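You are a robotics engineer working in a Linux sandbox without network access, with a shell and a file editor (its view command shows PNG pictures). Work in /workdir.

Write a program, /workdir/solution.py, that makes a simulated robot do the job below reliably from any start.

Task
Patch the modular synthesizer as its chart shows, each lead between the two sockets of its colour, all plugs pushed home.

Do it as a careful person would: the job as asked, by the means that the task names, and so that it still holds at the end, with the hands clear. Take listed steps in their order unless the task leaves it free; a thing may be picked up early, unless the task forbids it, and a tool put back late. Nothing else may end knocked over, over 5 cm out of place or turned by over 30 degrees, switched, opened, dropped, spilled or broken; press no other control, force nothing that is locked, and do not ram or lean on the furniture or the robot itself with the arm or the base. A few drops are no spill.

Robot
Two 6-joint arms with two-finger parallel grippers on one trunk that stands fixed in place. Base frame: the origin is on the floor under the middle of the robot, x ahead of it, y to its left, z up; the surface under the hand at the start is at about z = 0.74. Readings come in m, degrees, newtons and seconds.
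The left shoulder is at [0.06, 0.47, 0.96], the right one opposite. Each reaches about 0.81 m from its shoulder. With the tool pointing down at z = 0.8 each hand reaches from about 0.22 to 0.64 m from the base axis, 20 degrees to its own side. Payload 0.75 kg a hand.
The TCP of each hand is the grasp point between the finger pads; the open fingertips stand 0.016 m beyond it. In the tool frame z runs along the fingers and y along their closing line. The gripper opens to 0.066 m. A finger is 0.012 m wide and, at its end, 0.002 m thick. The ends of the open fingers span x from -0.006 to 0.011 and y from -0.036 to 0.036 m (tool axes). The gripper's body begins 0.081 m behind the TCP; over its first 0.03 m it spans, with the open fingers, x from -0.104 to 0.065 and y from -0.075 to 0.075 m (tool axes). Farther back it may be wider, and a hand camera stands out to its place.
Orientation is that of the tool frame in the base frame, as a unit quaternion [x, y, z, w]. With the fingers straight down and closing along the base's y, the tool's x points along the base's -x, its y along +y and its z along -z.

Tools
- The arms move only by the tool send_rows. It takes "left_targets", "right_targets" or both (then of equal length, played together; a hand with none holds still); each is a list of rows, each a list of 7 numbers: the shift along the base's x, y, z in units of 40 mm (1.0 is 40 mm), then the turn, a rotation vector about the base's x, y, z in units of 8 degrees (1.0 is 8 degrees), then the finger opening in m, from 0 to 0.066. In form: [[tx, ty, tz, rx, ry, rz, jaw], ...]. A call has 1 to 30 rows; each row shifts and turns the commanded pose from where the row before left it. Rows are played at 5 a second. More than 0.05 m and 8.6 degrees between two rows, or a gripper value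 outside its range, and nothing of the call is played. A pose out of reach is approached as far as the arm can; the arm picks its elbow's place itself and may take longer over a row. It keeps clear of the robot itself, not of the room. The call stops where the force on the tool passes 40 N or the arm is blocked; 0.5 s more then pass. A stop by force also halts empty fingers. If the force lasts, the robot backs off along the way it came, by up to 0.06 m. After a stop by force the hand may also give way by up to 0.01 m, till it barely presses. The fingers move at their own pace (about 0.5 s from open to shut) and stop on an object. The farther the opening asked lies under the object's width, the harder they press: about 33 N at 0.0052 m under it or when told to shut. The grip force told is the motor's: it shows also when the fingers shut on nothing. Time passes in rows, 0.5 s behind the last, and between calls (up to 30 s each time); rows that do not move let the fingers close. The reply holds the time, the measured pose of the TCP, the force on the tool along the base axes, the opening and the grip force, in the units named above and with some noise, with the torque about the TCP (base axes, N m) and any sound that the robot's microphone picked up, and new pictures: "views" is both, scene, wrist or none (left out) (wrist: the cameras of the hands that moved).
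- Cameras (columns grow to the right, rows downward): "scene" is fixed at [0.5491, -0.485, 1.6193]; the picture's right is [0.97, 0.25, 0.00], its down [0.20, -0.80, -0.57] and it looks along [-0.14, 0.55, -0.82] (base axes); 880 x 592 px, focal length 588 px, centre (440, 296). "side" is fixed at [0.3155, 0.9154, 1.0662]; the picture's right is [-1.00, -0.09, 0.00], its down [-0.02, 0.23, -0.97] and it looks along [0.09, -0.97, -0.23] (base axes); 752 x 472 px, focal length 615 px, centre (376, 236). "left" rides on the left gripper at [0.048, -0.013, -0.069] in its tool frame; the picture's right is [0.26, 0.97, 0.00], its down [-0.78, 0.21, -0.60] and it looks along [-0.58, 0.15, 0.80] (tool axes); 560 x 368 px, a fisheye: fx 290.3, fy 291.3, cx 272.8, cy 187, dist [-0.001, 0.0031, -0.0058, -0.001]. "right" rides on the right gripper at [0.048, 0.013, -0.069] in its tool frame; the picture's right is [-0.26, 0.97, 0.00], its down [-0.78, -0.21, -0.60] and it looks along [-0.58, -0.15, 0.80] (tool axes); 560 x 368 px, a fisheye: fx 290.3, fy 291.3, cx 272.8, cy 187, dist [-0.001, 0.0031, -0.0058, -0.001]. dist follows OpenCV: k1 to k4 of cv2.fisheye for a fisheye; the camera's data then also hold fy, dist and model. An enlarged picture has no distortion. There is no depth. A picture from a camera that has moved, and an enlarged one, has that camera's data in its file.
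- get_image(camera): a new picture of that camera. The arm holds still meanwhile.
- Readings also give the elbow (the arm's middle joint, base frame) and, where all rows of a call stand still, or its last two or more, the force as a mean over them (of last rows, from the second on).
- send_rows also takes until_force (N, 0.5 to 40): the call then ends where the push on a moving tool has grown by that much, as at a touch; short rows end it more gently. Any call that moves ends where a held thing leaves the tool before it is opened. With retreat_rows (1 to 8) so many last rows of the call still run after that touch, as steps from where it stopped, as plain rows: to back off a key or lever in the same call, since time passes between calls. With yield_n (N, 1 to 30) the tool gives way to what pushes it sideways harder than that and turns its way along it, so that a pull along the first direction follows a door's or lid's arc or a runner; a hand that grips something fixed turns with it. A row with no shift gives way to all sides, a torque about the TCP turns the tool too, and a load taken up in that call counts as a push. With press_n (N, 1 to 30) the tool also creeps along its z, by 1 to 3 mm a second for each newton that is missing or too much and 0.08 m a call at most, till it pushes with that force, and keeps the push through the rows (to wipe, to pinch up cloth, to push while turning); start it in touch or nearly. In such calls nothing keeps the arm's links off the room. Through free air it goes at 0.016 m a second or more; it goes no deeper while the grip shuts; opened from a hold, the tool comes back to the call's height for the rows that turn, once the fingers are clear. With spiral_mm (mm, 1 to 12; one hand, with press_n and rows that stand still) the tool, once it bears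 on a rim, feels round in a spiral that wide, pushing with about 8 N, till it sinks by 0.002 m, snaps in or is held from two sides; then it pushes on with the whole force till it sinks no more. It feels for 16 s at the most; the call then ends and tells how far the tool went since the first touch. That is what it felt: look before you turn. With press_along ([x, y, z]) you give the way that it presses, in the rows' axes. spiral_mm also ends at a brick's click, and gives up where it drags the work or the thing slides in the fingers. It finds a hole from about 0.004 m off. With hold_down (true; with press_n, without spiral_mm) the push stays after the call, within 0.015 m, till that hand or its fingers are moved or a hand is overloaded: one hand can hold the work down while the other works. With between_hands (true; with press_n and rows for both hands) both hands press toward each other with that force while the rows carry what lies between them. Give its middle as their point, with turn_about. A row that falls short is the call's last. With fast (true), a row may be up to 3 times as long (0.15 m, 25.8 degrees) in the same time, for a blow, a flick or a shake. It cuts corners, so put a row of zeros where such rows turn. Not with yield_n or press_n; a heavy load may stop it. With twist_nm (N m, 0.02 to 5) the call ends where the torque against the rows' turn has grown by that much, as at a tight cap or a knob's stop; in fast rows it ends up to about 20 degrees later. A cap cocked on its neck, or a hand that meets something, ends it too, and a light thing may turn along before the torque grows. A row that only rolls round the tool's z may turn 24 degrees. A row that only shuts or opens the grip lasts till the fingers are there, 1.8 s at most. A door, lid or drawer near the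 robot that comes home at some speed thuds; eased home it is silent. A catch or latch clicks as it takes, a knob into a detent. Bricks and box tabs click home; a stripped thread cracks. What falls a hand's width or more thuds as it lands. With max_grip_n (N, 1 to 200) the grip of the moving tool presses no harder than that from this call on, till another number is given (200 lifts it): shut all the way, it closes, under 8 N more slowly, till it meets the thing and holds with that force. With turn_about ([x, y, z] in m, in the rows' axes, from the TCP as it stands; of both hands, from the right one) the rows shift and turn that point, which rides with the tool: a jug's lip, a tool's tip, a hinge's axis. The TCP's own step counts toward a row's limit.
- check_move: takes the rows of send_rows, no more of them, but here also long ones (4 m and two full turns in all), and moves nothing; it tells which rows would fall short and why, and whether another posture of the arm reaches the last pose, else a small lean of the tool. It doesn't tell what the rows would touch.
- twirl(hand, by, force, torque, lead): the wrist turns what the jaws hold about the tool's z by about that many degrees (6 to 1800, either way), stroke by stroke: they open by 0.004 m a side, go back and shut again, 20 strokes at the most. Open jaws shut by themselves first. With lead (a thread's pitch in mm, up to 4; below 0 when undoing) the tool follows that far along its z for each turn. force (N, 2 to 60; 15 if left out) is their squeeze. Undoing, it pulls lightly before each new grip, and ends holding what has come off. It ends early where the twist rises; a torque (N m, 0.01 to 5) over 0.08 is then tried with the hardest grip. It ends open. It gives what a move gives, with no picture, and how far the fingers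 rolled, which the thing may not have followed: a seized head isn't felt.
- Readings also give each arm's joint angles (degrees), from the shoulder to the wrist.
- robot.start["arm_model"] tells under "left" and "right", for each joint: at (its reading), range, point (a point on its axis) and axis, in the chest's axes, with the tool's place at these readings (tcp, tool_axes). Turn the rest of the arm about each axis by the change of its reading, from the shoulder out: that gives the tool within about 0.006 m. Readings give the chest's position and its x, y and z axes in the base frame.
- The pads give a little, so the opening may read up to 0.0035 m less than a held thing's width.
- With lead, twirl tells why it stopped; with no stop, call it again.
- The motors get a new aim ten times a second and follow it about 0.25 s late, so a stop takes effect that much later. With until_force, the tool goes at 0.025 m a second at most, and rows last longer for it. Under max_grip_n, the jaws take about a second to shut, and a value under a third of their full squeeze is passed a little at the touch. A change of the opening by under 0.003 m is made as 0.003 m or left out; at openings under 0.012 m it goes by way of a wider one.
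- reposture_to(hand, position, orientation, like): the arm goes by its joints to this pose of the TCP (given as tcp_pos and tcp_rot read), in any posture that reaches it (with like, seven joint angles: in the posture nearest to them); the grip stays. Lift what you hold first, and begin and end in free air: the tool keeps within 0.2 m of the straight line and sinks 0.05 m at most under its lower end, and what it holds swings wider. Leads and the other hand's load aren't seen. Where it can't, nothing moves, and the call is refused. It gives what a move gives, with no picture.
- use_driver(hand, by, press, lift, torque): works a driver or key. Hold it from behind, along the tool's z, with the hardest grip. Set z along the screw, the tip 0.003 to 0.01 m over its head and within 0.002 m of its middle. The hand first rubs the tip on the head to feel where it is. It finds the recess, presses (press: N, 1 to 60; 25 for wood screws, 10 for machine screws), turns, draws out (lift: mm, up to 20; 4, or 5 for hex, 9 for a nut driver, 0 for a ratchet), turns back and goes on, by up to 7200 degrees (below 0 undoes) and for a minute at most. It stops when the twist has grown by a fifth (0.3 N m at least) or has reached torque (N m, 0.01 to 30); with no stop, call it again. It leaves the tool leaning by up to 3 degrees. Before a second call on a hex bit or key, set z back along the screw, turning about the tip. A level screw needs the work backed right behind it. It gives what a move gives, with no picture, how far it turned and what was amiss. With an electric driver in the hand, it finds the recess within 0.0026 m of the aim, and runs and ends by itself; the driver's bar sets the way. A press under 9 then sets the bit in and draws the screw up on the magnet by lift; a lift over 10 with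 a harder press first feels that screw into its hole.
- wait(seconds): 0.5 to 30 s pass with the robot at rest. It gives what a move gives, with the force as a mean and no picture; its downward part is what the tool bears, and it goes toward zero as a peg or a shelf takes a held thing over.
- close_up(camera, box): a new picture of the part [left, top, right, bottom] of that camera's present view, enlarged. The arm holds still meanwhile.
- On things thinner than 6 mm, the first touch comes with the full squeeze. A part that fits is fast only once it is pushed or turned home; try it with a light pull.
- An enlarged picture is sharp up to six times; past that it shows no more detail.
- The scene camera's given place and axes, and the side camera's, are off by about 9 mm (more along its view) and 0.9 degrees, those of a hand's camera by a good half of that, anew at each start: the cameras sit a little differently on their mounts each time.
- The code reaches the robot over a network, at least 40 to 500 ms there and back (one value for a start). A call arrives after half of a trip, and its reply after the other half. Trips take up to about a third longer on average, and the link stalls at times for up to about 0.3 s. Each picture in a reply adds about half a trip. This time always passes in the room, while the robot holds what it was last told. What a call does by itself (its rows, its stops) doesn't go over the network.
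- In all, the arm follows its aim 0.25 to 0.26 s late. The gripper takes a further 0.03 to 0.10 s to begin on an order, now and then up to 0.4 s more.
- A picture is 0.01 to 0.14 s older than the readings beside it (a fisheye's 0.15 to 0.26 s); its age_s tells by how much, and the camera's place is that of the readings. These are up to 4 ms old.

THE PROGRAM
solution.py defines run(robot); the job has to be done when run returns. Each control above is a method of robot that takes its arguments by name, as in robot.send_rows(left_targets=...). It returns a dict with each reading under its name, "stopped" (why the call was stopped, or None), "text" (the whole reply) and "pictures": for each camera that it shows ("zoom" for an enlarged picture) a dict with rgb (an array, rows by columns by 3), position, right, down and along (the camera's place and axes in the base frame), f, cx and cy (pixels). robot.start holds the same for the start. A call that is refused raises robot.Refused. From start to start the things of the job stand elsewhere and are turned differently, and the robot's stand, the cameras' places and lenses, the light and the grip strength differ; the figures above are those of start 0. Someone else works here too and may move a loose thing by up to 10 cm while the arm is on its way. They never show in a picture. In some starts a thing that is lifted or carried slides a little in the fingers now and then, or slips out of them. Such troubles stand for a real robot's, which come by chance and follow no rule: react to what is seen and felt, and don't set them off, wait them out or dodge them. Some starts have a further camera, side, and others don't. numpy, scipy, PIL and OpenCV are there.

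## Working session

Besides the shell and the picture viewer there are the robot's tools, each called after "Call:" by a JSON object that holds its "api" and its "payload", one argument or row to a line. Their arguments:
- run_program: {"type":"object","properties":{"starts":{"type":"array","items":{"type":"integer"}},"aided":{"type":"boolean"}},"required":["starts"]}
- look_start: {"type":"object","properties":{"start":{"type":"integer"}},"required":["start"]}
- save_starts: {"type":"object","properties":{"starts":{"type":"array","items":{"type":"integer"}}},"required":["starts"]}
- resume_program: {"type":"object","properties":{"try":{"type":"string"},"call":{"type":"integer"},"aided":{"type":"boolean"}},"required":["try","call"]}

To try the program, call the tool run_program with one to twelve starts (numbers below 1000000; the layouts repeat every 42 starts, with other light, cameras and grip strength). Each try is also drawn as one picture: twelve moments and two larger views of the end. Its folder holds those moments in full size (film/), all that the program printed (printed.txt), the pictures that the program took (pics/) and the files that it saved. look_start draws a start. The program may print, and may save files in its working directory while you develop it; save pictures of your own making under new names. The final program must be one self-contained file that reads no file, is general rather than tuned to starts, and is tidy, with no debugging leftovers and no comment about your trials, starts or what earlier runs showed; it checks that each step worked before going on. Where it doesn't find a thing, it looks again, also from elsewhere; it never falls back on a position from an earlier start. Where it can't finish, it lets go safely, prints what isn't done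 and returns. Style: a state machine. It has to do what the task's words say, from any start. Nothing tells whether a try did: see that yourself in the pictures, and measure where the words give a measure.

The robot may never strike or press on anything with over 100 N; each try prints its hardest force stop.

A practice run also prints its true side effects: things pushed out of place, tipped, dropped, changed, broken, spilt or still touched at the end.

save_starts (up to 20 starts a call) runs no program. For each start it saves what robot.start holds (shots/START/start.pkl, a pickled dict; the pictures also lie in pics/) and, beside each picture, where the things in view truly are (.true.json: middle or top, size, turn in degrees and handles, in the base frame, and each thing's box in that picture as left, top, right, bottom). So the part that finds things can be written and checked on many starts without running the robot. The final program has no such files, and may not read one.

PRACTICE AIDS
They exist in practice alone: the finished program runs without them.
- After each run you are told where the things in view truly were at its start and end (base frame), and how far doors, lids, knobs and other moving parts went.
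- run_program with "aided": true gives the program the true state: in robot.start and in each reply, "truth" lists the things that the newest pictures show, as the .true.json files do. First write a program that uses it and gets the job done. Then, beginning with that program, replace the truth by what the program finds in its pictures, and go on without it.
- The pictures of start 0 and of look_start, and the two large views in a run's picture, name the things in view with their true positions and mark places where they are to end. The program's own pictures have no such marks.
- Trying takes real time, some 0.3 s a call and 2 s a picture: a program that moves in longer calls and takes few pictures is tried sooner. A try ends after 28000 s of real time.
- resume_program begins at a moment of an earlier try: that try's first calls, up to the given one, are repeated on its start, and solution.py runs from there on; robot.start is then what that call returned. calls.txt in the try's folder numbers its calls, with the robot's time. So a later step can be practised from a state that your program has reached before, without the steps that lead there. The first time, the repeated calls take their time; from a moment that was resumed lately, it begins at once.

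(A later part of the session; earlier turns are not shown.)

View /workdir/v/m0.png

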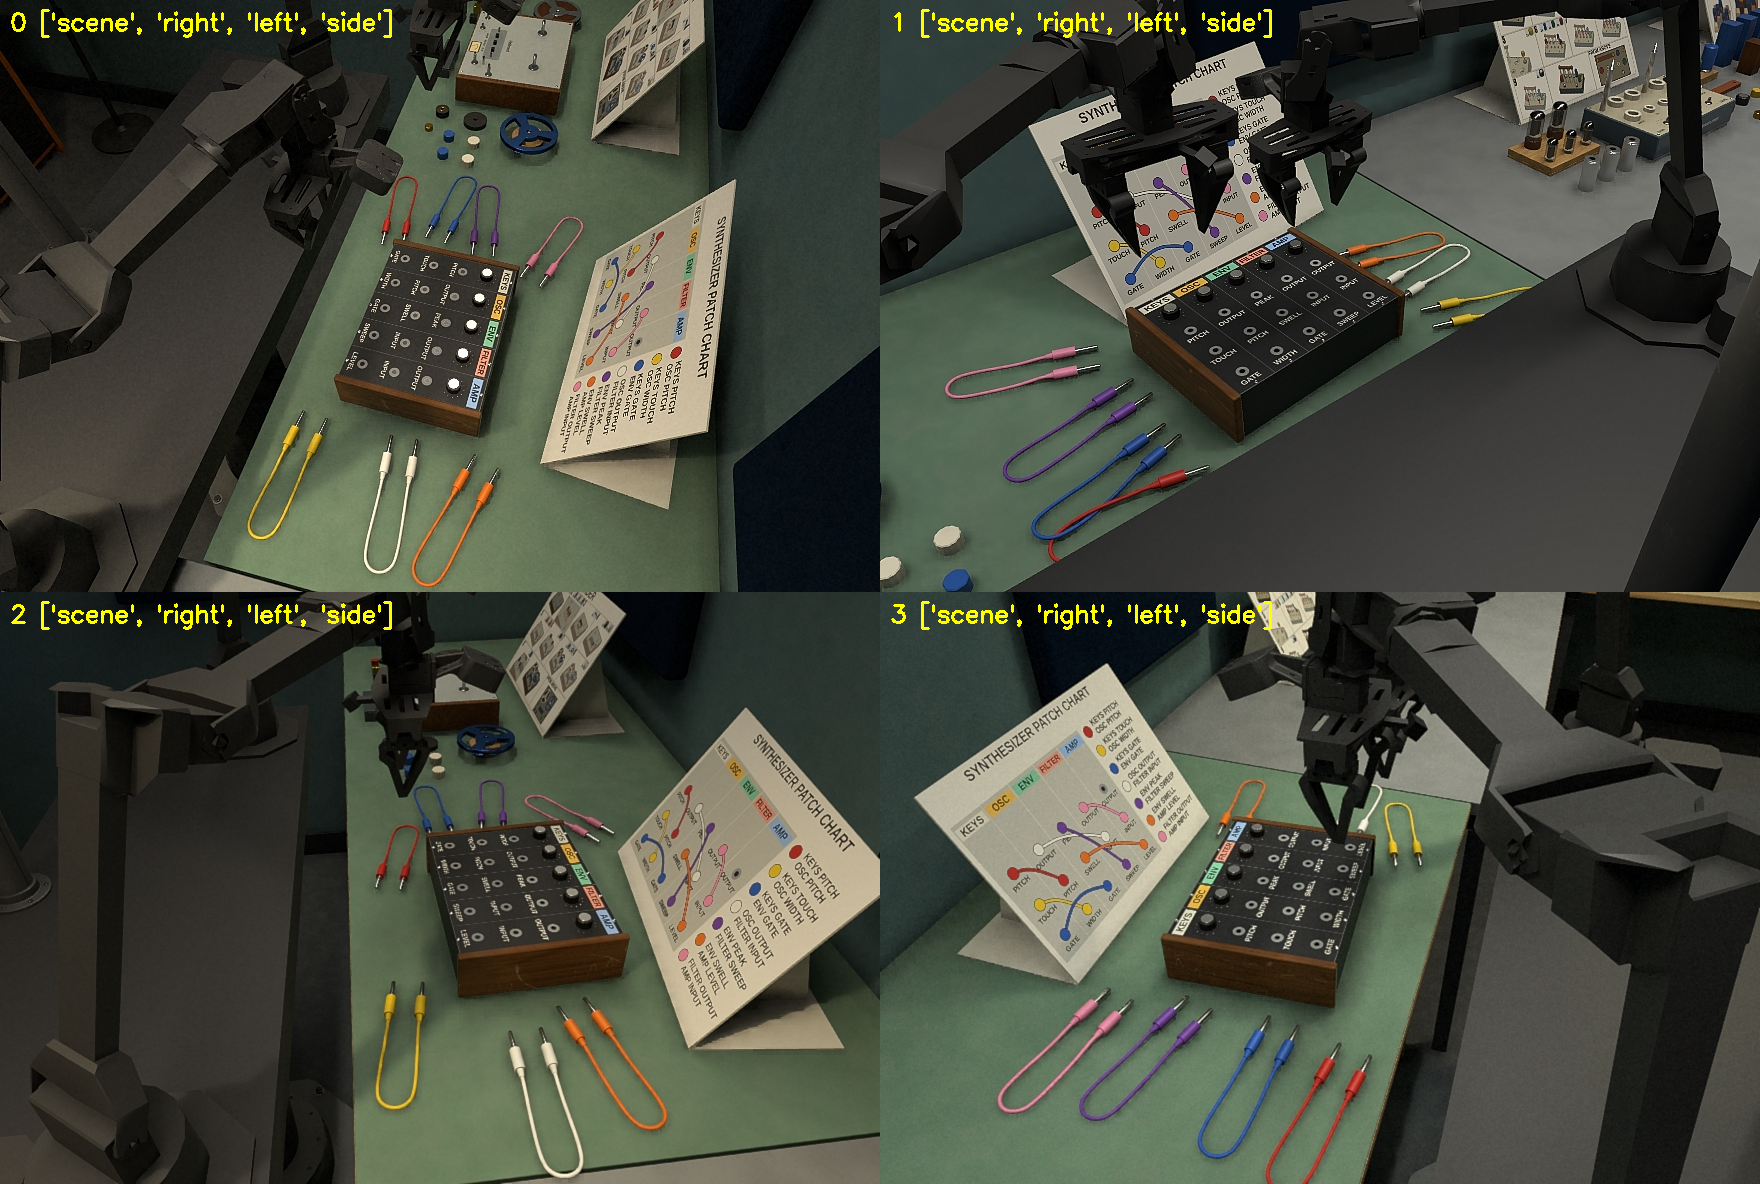

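View /workdir/v/m1.png

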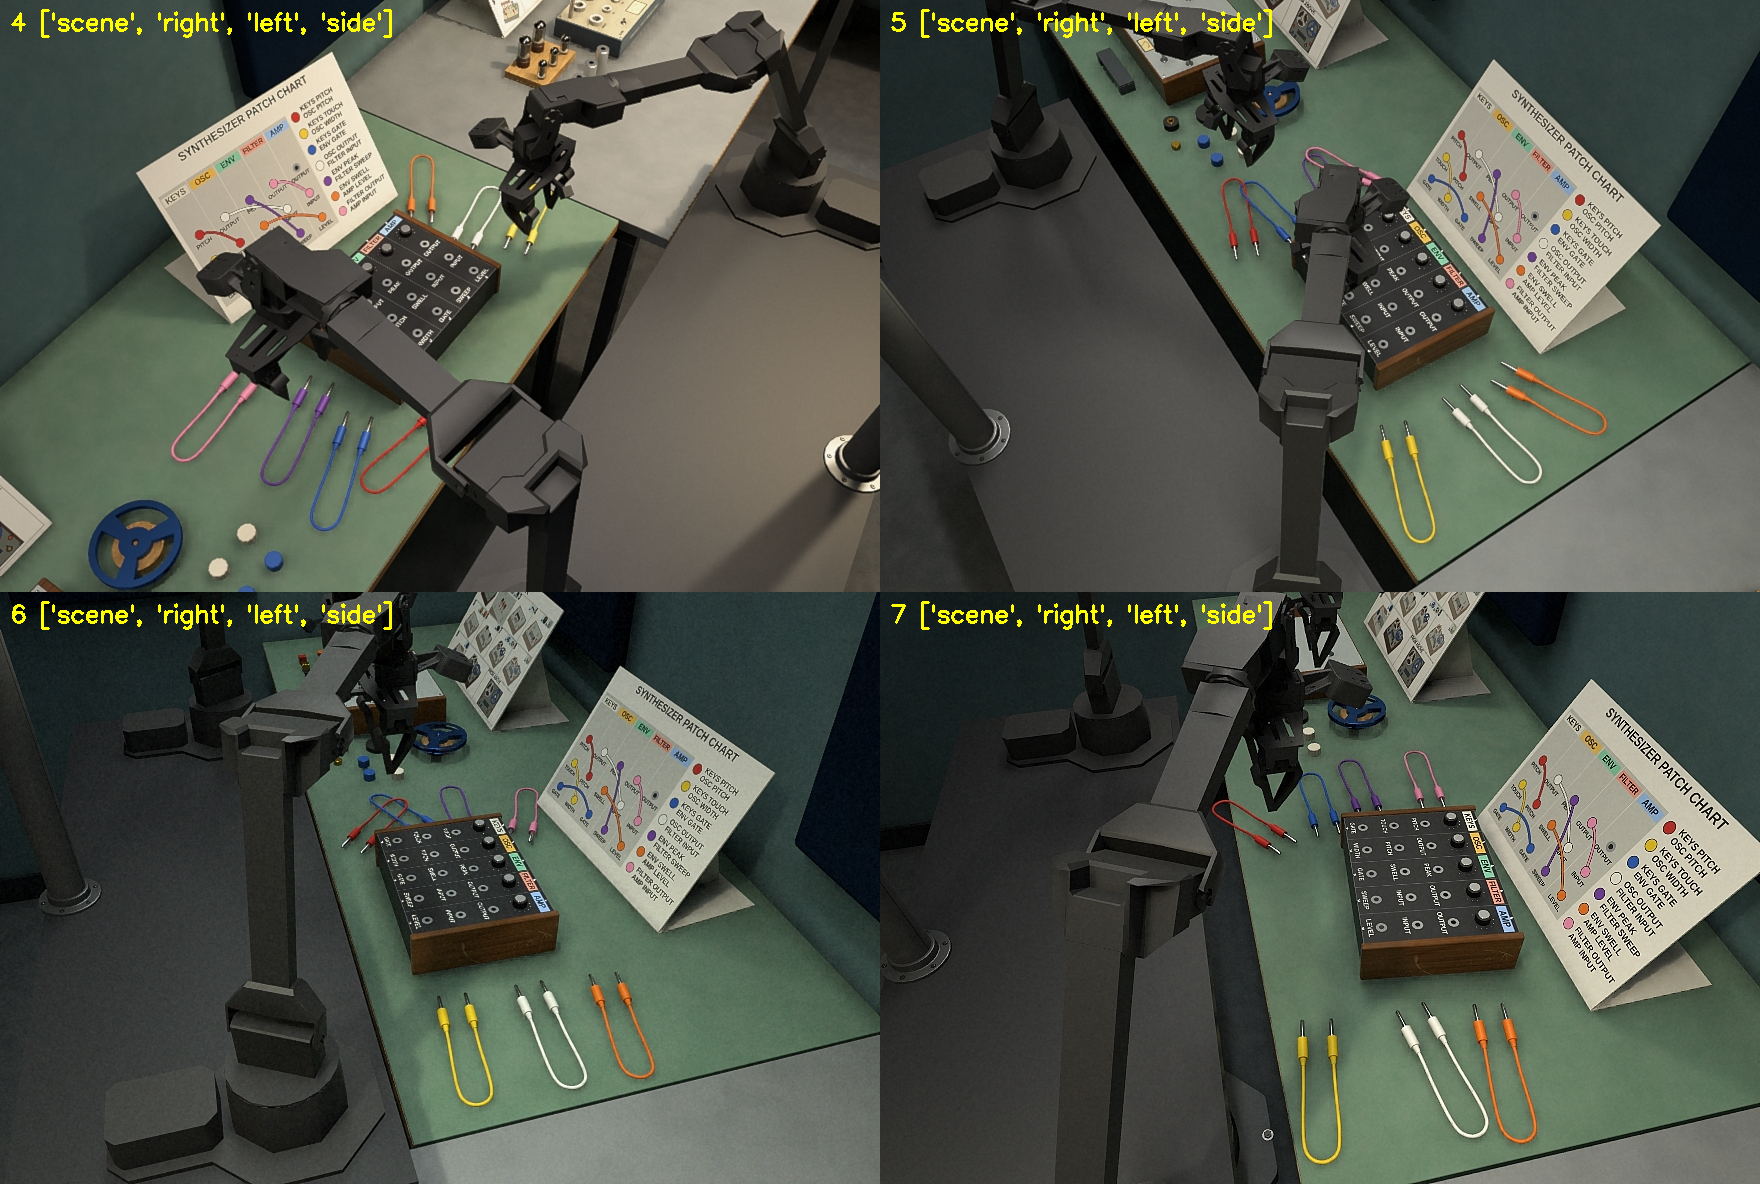

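View /workdir/v/m2.png

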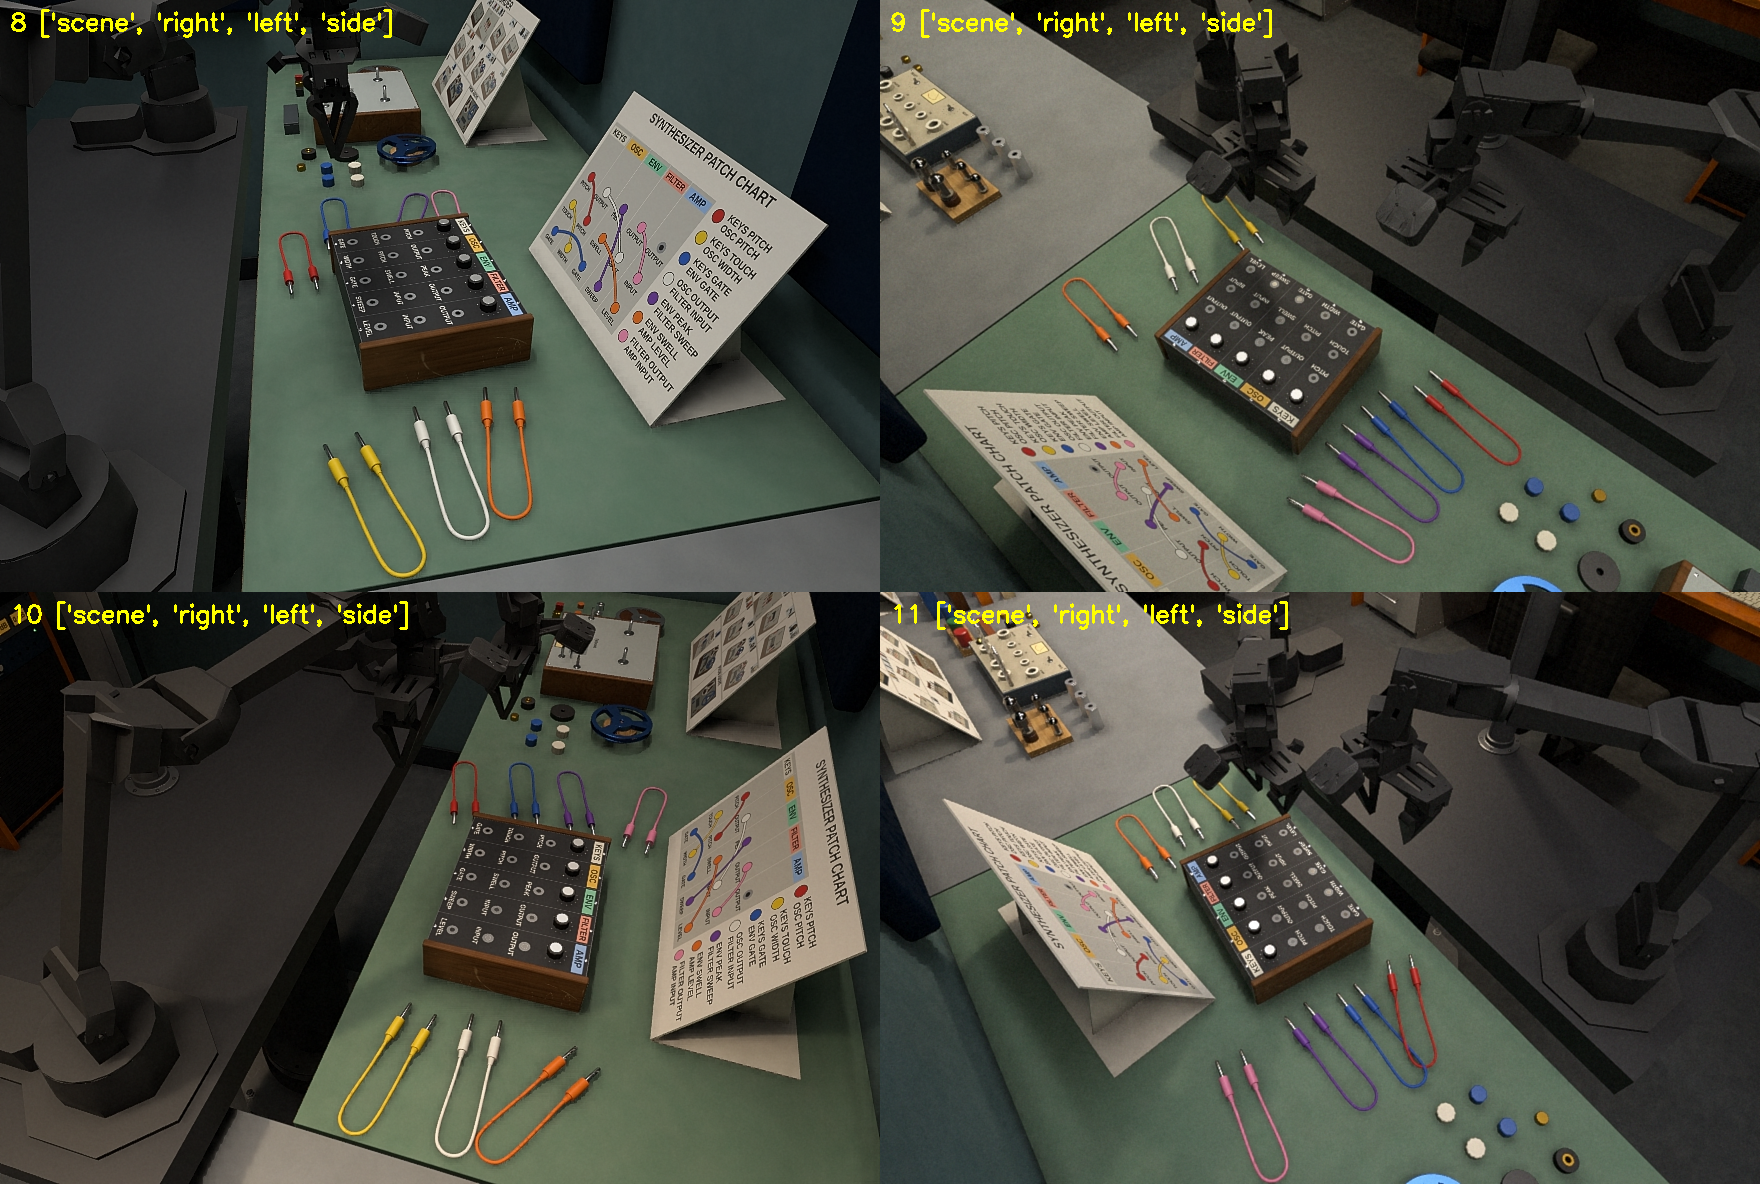

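View /workdir/v/m4.png

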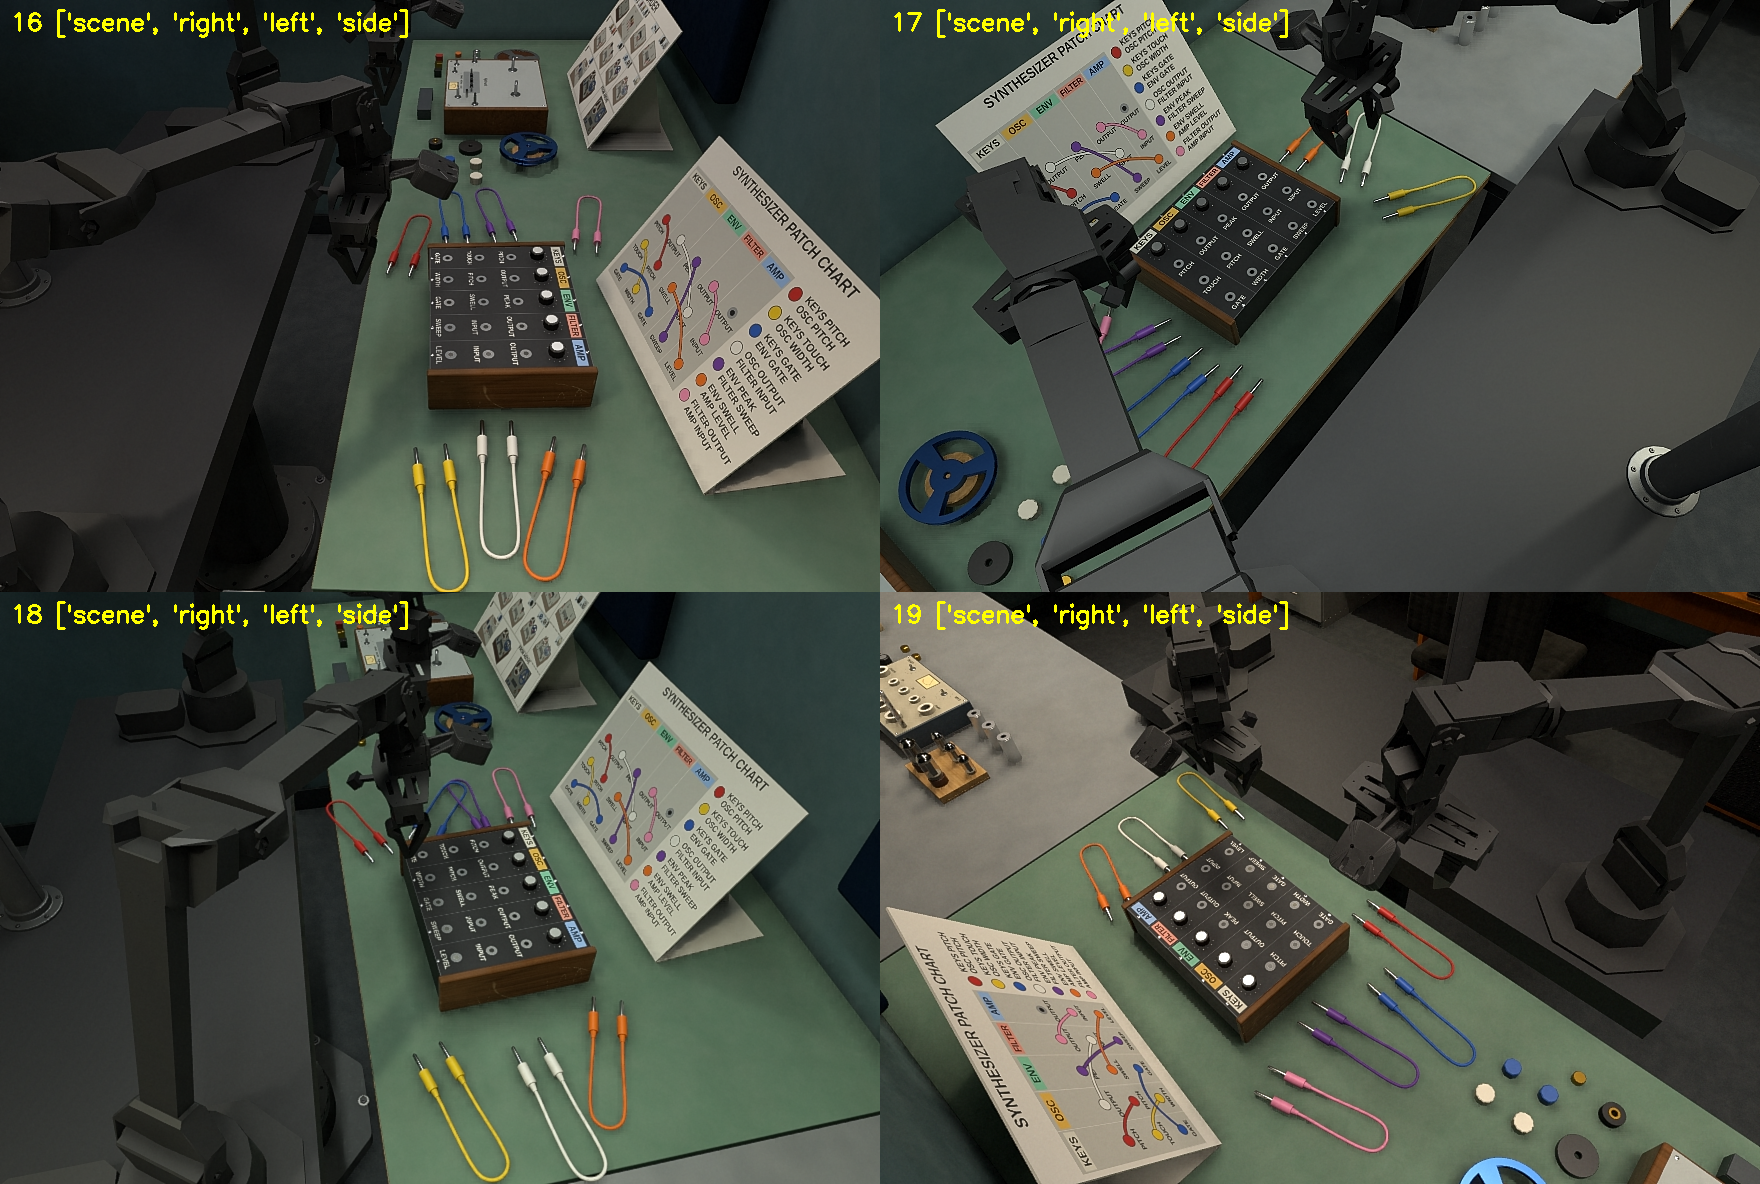

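Call:
{"api": "save_starts", "payload": {
  "starts": [20,21,22,23,24,25,26,27,28,29]
}}

```text
shots/20: start.pkl, pics/000_scene.true.json, pics/000_right.true.json, pics/000_left.true.json, pics/000_side.true.json
shots/21: start.pkl, pics/000_scene.true.json, pics/000_right.true.json, pics/000_left.true.json, pics/000_side.true.json
shots/22: start.pkl, pics/000_scene.true.json, pics/000_right.true.json, pics/000_left.true.json, pics/000_side.true.json
shots/23: start.pkl, pics/000_scene.true.json, pics/000_right.true.json, pics/000_left.true.json, pics/000_side.true.json
shots/24: start.pkl, pics/000_scene.true.json, pics/000_right.true.json, pics/000_left.true.json, pics/000_side.true.json
shots/25: start.pkl, pics/000_scene.true.json, pics/000_right.true.json, pics/000_left.true.json, pics/000_side.true.json
shots/26: start.pkl, pics/000_scene.true.json, pics/000_right.true.json, pics/000_left.true.json, pics/000_side.true.json
shots/27: start.pkl, pics/000_scene.true.json, pics/000_right.true.json, pics/000_left.true.json, pics/000_side.true.json
shots/28: start.pkl, pics/000_scene.true.json, pics/000_right.true.json, pics/000_left.true.json, pics/000_side.true.json
shots/29: start.pkl, pics/000_scene.true.json, pics/000_right.true.json, pics/000_left.true.json, pics/000_side.true.json
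```

```bash
cd /workdir; python3 -c "
import json,glob,collections,numpy as np
names=collections.Counter()
ex={}
P=collections.defaultdict(dict)
for f in sorted(glob.glob('shots/*/pics/*.true.json')):
    d=json.load(open(f)); s=int(f.split('/')[1])
    for t in d['things']:
        names[t['name']]+=1; ex[t['name']]=t
        if 'plug' in t['name']: P[t['name']].setdefault(s,set()).add(tuple(t['centre']))
for n,c in names.items(): print(n,c, ex[n] if 'plug' not in n and 'lead' not in n else '')
for n in P:
    a=np.array([p for s in P[n] for p in P[n][s]])
    print(n,a.min(0),a.max(0))
    ang=[]
    for s in P[n]:
        q=sorted(P[n][s])
        if len(q)==2: ang.append(round(np.degrees(np.arctan2(q[1][1]-q[0][1],q[1][0]-q[0][0]))))
    print(sorted(ang))
"
python3 -c "
import pickle
for s in range(30):
    d=pickle.load(open(f'/workdir/shots/{s}/start.pkl','rb'))
    print(s,list(d['pictures']),[ (round(d['pictures'][c]['f']),round(d['pictures'][c]['cx']),round(d['pictures'][c]['cy']),d['pictures'][c]['rgb'].shape[:2],d['pictures'][c].get('model')) for c in ('left','right')], d['arm_model']['left']['point'][1],d['arm_model']['right']['point'][1], d['left_tcp_rot'])
"
```

```text
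red synthesizer lead 120 
red synthesizer plug 240 
yellow synthesizer lead 120 
yellow synthesizer plug 240 
blue synthesizer lead 120 
blue synthesizer plug 240 
white synthesizer lead 120 
white synthesizer plug 240 
purple synthesizer lead 120 
purple synthesizer plug 240 
orange synthesizer lead 120 
red synthesizer plug [0.189 0.019 0.747] [0.375 0.271 0.749]
[-46, -25, -22, -19, -19, -15, -13, -12, -10, -9, -9, -7, -7, -4, -3, -1, -1, -1, 0, 3, 3, 6, 6, 9, 9, 14, 18, 18, 22, 36]
yellow synthesizer plug [ 0.231 -0.363  0.747] [ 0.453 -0.144  0.747]
[-37, -37, -32, -22, -21, -20, -18, -16, -13, -10, -10, -10, -9, -6, -6, -4, -4, -3, -1, 0, 1, 3, 10, 12, 13, 16, 17, 18, 24, 30]
blue synthesizer plug [0.298 0.127 0.747] [0.475 0.313 0.747]
[-41, -25, -12, -9, -9, -7, -7, -7, -6, -6, -5, -4, -4, 0, 1, 1, 3, 3, 4, 4, 6, 7, 9, 12, 13, 15, 18, 19, 19, 29]
white synthesizer plug [ 0.345 -0.397  0.747] [ 0.539 -0.132  0.747]
[-25, -24, -19, -12, -7, -6, -6, -6, -4, -4, -3, -1, 0, 0, 0, 1, 3, 4, 6, 7, 9, 9, 9, 10, 10, 12, 17, 21, 25, 25]
purple synthesizer plug [0.383 0.089 0.747] [0.569 0.291 0.75 ]
[-19, -18, -16, -10, -9, -9, -7, -7, -3, -1, -1, 0, 0, 0, 1, 4, 4, 6, 6, 7, 7, 9, 10, 10, 12, 12, 12, 14, 16, 16]
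0 ['scene', 'right', 'left', 'side'] [(290, 273, 187, (368, 560), 'fisheye'), (290, 273, 187, (368, 560), 'fisheye')] [0.06, 0.47, 0.0] [0.06, -0.47, 0.0] [0.001, 1.0, 0.004, -0.006]
1 ['scene', 'right', 'left', 'side'] [(290, 273, 187, (368, 560), 'fisheye'), (290, 273, 187, (368, 560), 'fisheye')] [0.06, 0.47, 0.0] [0.06, -0.47, 0.0] [0.001, 1.0, 0.006, -0.003]
2 ['scene', 'right', 'left', 'side'] [(290, 273, 187, (368, 560), 'fisheye'), (290, 273, 187, (368, 560), 'fisheye')] [0.06, 0.47, 0.0] [0.06, -0.47, 0.0] [0.001, 1.0, 0.005, -0.005]
3 ['scene', 'right', 'left', 'side'] [(290, 273, 187, (368, 560), 'fisheye'), (290, 273, 187, (368, 560), 'fisheye')] [0.06, 0.47, 0.0] [0.06, -0.47, 0.0] [0.001, 1.0, 0.006, -0.004]
4 ['scene', 'right', 'left', 'side'] [(290, 273, 187, (368, 560), 'fisheye'), (290, 273, 187, (368, 560), 'fisheye')] [0.06, 0.47, 0.0] [0.06, -0.47, 0.0] [0.0, 1.0, 0.001, -0.008]
5 ['scene', 'right', 'left', 'side'] [(290, 273, 187, (368, 560), 'fisheye'), (290, 273, 187, (368, 560), 'fisheye')] [0.06, 0.47, 0.0] [0.06, -0.47, 0.0] [0.002, 1.0, 0.006, -0.004]
6 ['scene', 'right', 'left', 'side'] [(290, 273, 187, (368, 560), 'fisheye'), (290, 273, 187, (368, 560), 'fisheye')] [0.06, 0.47, 0.0] [0.06, -0.47, 0.0] [0.002, 1.0, 0.007, -0.004]
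7 ['scene', 'right', 'left', 'side'] [(290, 273, 187, (368, 560), 'fisheye'), (290, 273, 187, (368, 560), 'fisheye')] [0.06, 0.47, 0.0] [0.06, -0.47, 0.0] [0.0, 1.0, 0.001, -0.007]
8 ['scene', 'right', 'left', 'side'] [(290, 273, 187, (368, 560), 'fisheye'), (290, 273, 187, (368, 560), 'fisheye')] [0.06, 0.47, 0.0] [0.06, -0.47, 0.0] [0.001, 1.0, 0.005, -0.005]
9 ['scene', 'right', 'left', 'side'] [(290, 273, 187, (368, 560), 'fisheye'), (290, 273, 187, (368, 560), 'fisheye')] [0.06, 0.47, 0.0] [0.06, -0.47, 0.0] [0.002, 1.0, 0.006, -0.004]
10 ['scene', 'right', 'left', 'side'] [(290, 273, 187, (368, 560), 'fisheye'), (290, 273, 187, (368, 560), 'fisheye')] [0.06, 0.47, 0.0] [0.06, -0.47, 0.0] [0.001, 1.0, 0.005, -0.006]
11 ['scene', 'right', 'left', 'side'] [(290, 273, 187, (368, 560), 'fisheye'), (290, 273, 187, (368, 560), 'fisheye')] [0.06, 0.47, 0.0] [0.06, -0.47, 0.0] [0.001, 1.0, 0.005, -0.004]
12 ['scene', 'right', 'left', 'side'] [(290, 273, 187, (368, 560), 'fisheye'), (290, 273, 187, (368, 560), 'fisheye')] [0.06, 0.47, 0.0] [0.06, -0.47, 0.0] [0.001, 1.0, 0.004, -0.006]
13 ['scene', 'right', 'left', 'side'] [(290, 273, 187, (368, 560), 'fisheye'), (290, 273, 187, (368, 560), 'fisheye')] [0.06, 0.47, 0.0] [0.06, -0.47, 0.0] [0.001, 1.0, 0.004, -0.006]
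14 ['scene', 'right', 'left', 'side'] [(290, 273, 187, (368, 560), 'fisheye'), (290, 273, 187, (368, 560), 'fisheye')] [0.06, 0.47, 0.0] [0.06, -0.47, 0.0] [0.001, 1.0, 0.004, -0.006]
15 ['scene', 'right', 'left', 'side'] [(290, 273, 187, (368, 560), 'fisheye'), (290, 273, 187, (368, 560), 'fisheye')] [0.06, 0.47, 0.0] [0.06, -0.47, 0.0] [0.002, 1.0, 0.006, -0.005]
16 ['scene', 'right', 'left', 'side'] [(290, 273, 187, (368, 560), 'fisheye'), (290, 273, 187, (368, 560), 'fisheye')] [0.06, 0.47, 0.0] [0.06, -0.47, 0.0] [0.001, 1.0, 0.004, -0.006]
17 ['scene', 'right', 'left', 'side'] [(290, 273, 187, (368, 560), 'fisheye'), (290, 273, 187, (368, 560), 'fisheye')] [0.06, 0.47, 0.0] [0.06, -0.47, 0.0] [0.001, 1.0, 0.003, -0.005]
18 ['scene', 'right', 'left', 'side'] [(290, 273, 187, (368, 560), 'fisheye'), (290, 273, 187, (368, 560), 'fisheye')] [0.06, 0.47, 0.0] [0.06, -0.47, 0.0] [0.002, 1.0, 0.006, -0.005]
19 ['scene', 'right', 'left', 'side'] [(290, 273, 187, (368, 560), 'fisheye'), (290, 273, 187, (368, 560), 'fisheye')] [0.06, 0.47, 0.0] [0.06, -0.47, 0.0] [0.001, 1.0, 0.004, -0.006]
20 ['scene', 'right', 'left', 'side'] [(290, 273, 187, (368, 560), 'fisheye'), (290, 273, 187, (368, 560), 'fisheye')] [0.06, 0.47, 0.0] [0.06, -0.47, 0.0] [0.001, 1.0, 0.006, -0.005]
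21 ['scene', 'right', 'left', 'side'] [(290, 273, 187, (368, 560), 'fisheye'), (290, 273, 187, (368, 560), 'fisheye')] [0.06, 0.47, 0.0] [0.06, -0.47, 0.0] [0.001, 1.0, 0.005, -0.004]
22 ['scene', 'right', 'left', 'side'] [(290, 273, 187, (368, 560), 'fisheye'), (290, 273, 187, (368, 560), 'fisheye')] [0.06, 0.47, 0.0] [0.06, -0.47, 0.0] [0.002, 1.0, 0.005, -0.005]
23 ['scene', 'right', 'left', 'side'] [(290, 273, 187, (368, 560), 'fisheye'), (290, 273, 187, (368, 560), 'fisheye')] [0.06, 0.47, 0.0] [0.06, -0.47, 0.0] [0.001, 1.0, 0.005, -0.005]
24 ['scene', 'right', 'left', 'side'] [(290, 273, 187, (368, 560), 'fisheye'), (290, 273, 187, (368, 560), 'fisheye')] [0.06, 0.47, 0.0] [0.06, -0.47, 0.0] [0.002, 1.0, 0.004, -0.005]
25 ['scene', 'right', 'left', 'side'] [(290, 273, 187, (368, 560), 'fisheye'), (290, 273, 187, (368, 560), 'fisheye')] [0.06, 0.47, 0.0] [0.06, -0.47, 0.0] [0.002, 1.0, 0.005, -0.005]
26 ['scene', 'right', 'left', 'side'] [(290, 273, 187, (368, 560), 'fisheye'), (290, 273, 187, (368, 560), 'fisheye')] [0.06, 0.47, 0.0] [0.06, -0.47, 0.0] [0.002, 1.0, 0.006, -0.004]
27 ['scene', 'right', 'left', 'side'] [(290, 273, 187, (368, 560), 'fisheye'), (290, 273, 187, (368, 560), 'fisheye')] [0.06, 0.47, 0.0] [0.06, -0.47, 0.0] [0.002, 1.0, 0.004, -0.007]
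28 ['scene', 'right', 'left', 'side'] [(290, 273, 187, (368, 560), 'fisheye'), (290, 273, 187, (368, 560), 'fisheye')] [0.06, 0.47, 0.0] [0.06, -0.47, 0.0] [0.001, 1.0, 0.004, -0.005]
29 ['scene', 'right', 'left', 'side'] [(290, 273, 187, (368, 560), 'fisheye'), (290, 273, 187, (368, 560), 'fisheye')] [0.06, 0.47, 0.0] [0.06, -0.47, 0.0] [0.0, 1.0, 0.004, -0.006]
```

```bash
cd /workdir; python3 -c "
import pickle, cv2, numpy as np
ims=[]
for s in (0,1,2,6):
    d=pickle.load(open(f'shots/{s}/start.pkl','rb'))
    ims.append(np.hstack([cv2.resize(d['pictures'][c]['rgb'][:,:,::-1],(560,368)) for c in ('left','right')]))
cv2.imwrite('v/w.png',np.vstack(ims))
"
```

```text
(no output)
```

View /workdir/v/w.png

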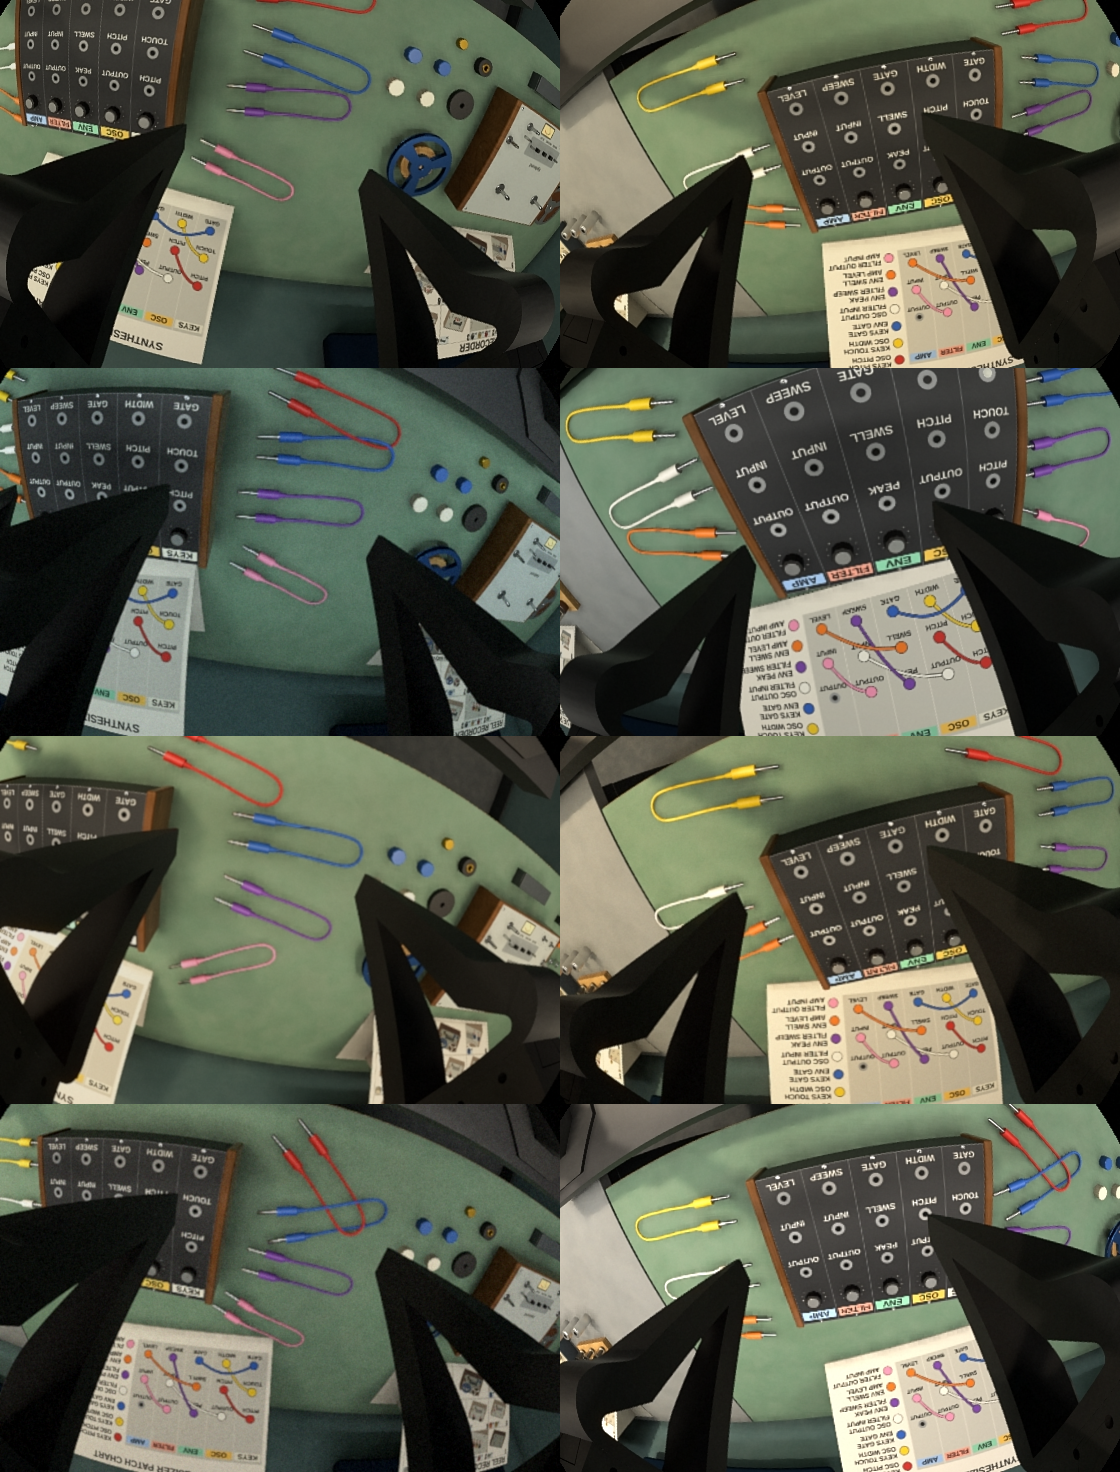

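```bash
cd /workdir
cat > lib.py <<'EOF'
import numpy as np, cv2, pickle, math
from scipy.spatial.transform import Rotation as Rot
def unit(v):
    v=np.asarray(v,float); return v/np.linalg.norm(v)
def rotv(v): return Rot.from_rotvec(v).as_matrix()
def logR(R): return Rot.from_matrix(R).as_rotvec()
def Rz(d): return rotv([0,0,np.radians(d)])
def Ry(d): return rotv([0,np.radians(d),0])
def Rx(d): return rotv([np.radians(d),0,0])
DOWN=np.diag([-1.,1,-1])
def tool(yaw,tilt=0,roll=0):
    "yaw: heading of tool -x ; tilt>0: tool z leans toward heading (camera side goes down)"
    return Rz(yaw)@Ry(-tilt)@Rx(roll)@DOWN
class Cam:
    def __init__(s,p):
        s.p=np.array(p['position'],float)
        R=np.array([p['right'],p['down'],p['along']],float).T
        u,_,vt=np.linalg.svd(R); s.R=u@vt
        s.f=p['f']; s.fy=p.get('fy',p['f']); s.cx=p['cx']; s.cy=p['cy']
        s.k=np.array(p['dist'],float) if p.get('model')=='fisheye' else None
        s.rgb=p.get('rgb')
    def proj_c(s,X):
        X=np.asarray(X,float)
        if s.k is None: return np.stack([s.f*X[...,0]/X[...,2]+s.cx,s.fy*X[...,1]/X[...,2]+s.cy],-1)
        r=np.hypot(X[...,0],X[...,1])+1e-12; t=np.arctan2(r,X[...,2]); t2=t*t
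        d=t*(1+t2*(s.k[0]+t2*(s.k[1]+t2*(s.k[2]+t2*s.k[3]))))/r
        return np.stack([s.f*X[...,0]*d+s.cx,s.fy*X[...,1]*d+s.cy],-1)
    def proj(s,X): return s.proj_c((np.asarray(X,float)-s.p)@s.R)
    def ray_c(s,uv):
        uv=np.asarray(uv,float); x=(uv[...,0]-s.cx)/s.f; y=(uv[...,1]-s.cy)/s.fy
        if s.k is None:
            v=np.stack([x,y,np.ones_like(x)],-1); return v/np.linalg.norm(v,axis=-1,keepdims=True)
        d=np.hypot(x,y)+1e-12; t=d.copy()
        for _ in range(6):
            t2=t*t; t=d/(1+t2*(s.k[0]+t2*(s.k[1]+t2*(s.k[2]+t2*s.k[3]))))
        return np.stack([x/d*np.sin(t),y/d*np.sin(t),np.cos(t)],-1)
    def ray(s,uv): return s.ray_c(uv)@s.R.T
    def onz(s,uv,z):
        r=s.ray(uv); return s.p+r*((z-s.p[2])/r[...,2])[...,None]
class Bot:
    def __init__(s,robot):
        s.r=robot; s.last=robot.start; s.n=0
        s.cmd={h:s.pose(h) for h in('left','right')}
        s.jaw={h:min(0.066,s.last[h+'_width']) for h in('left','right')}
        s.log=[]
    def pose(s,h): return np.array(s.last[h+'_tcp_pos'],float),Rot.from_quat(s.last[h+'_tcp_rot']).as_matrix()
    def rows(s,h,p,R,jaw,n):
        p0,R0=s.cmd[h]
        return [list((p-p0)/n/0.04)+list(np.degrees(logR(R@R0.T))/n/8)+[jaw] for _ in range(n)]
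    def move(s,step=0.04,turn=8,hold=0,**kw):
        T={h:kw.pop(h) for h in('left','right') if h in kw}; n=1; G={}
        for h,t in T.items():
            p=np.array(t[0],float) if t[0] is not None else s.cmd[h][0]; R=t[1] if len(t)>1 and t[1] is not None else s.cmd[h][1]
            j=t[2] if len(t)>2 else s.jaw[h]; G[h]=(p,R,j)
            n=max(n,math.ceil(np.linalg.norm(p-s.cmd[h][0])/step),math.ceil(np.degrees(np.linalg.norm(logR(R@s.cmd[h][1].T)))/turn))
        rows={h+'_targets':s.rows(h,*G[h],n)+[[0]*6+[G[h][2]]]*hold for h in G}
        for i in range(0,n+hold,30):
            s.last=s.r.send_rows(**{k:[[float(x) for x in r] for r in v[i:i+30]] for k,v in rows.items()},**kw)
            if s.last['stopped']: print('STOP',s.last['stopped']); break
        for h in G:
            s.cmd[h]=G[h][:2] if not s.last['stopped'] else s.pose(h); s.jaw[h]=G[h][2]
        for h in G: s.show(h)
        return s.last
    def show(s,h):
        p,R=s.pose(h); L=s.last
        print(f"t={L['clock']:.1f} {h} p={p.round(4)} err={((p-s.cmd[h][0])*1e3).round(1)} rot={np.degrees(logR(R@s.cmd[h][1].T)).round(1)} F={L[h+'_contact_force']} w={L[h+'_width']} g={L[h+'_gripper_force']} q={L[h+'_joint angles']}")
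    def snap(s,cam,box=None,tag=''):
        r=s.r.get_image(camera=cam) if box is None else s.r.close_up(camera=cam,box=[int(x) for x in box])
        pic=list(r['pictures'].values())[0]
        s.log.append(dict(tag=tag,cam=cam,box=box,pic=pic,read={k:v for k,v in r.items() if k not in('pictures',)},last={k:v for k,v in s.last.items() if k not in('pictures',)}))
        return Cam(pic)
    def save(s): pickle.dump(s.log,open('log.pkl','wb'))
EOF
cat > solution.py <<'EOF'
import sys, os
sys.path.insert(0,'/workdir')
from lib import *
def run(robot):
    print(os.getcwd())
    b=Bot(robot)
    try:
        b.move(right=([0.33,-0.3,1.0],tool(0)))
        b.move(left=([0.38,0.04,0.95],tool(0,-25)))
        print(b.last['text'])
        b.snap('left'); 
        r=robot.close_up(camera='left',box=[140,60,420,244]); print(r['text']); print({k:(v if k!='rgb' else v.shape) for k,v in r['pictures']['zoom'].items()})
        b.snap('left',[0,0,560,368])
        b.move(left=([0.42,0.04,0.87],tool(0,-25)))
        b.snap('left'); b.snap('left',[140,60,420,244])
        b.snap('side'); b.snap('side',[250,0,550,300])
        b.move(left=([0.31,0.25,0.85],tool(-90,0),0.03))
        b.snap('left'); b.snap('side',[300,50,650,400])
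        b.move(left=([0.31,0.25,0.80],tool(-90,0),0.03))
        b.snap('left'); b.snap('left',[140,0,420,184])
        for i in range(6):
            b.move(left=(b.cmd['left'][0]+[0.001,0,0],))
        for i in range(6):
            b.move(left=(b.cmd['left'][0]+[-0.002,0,0],))
        print(b.last.get('truth'))
    finally: b.save()
EOF
```

```text
(no output)
```

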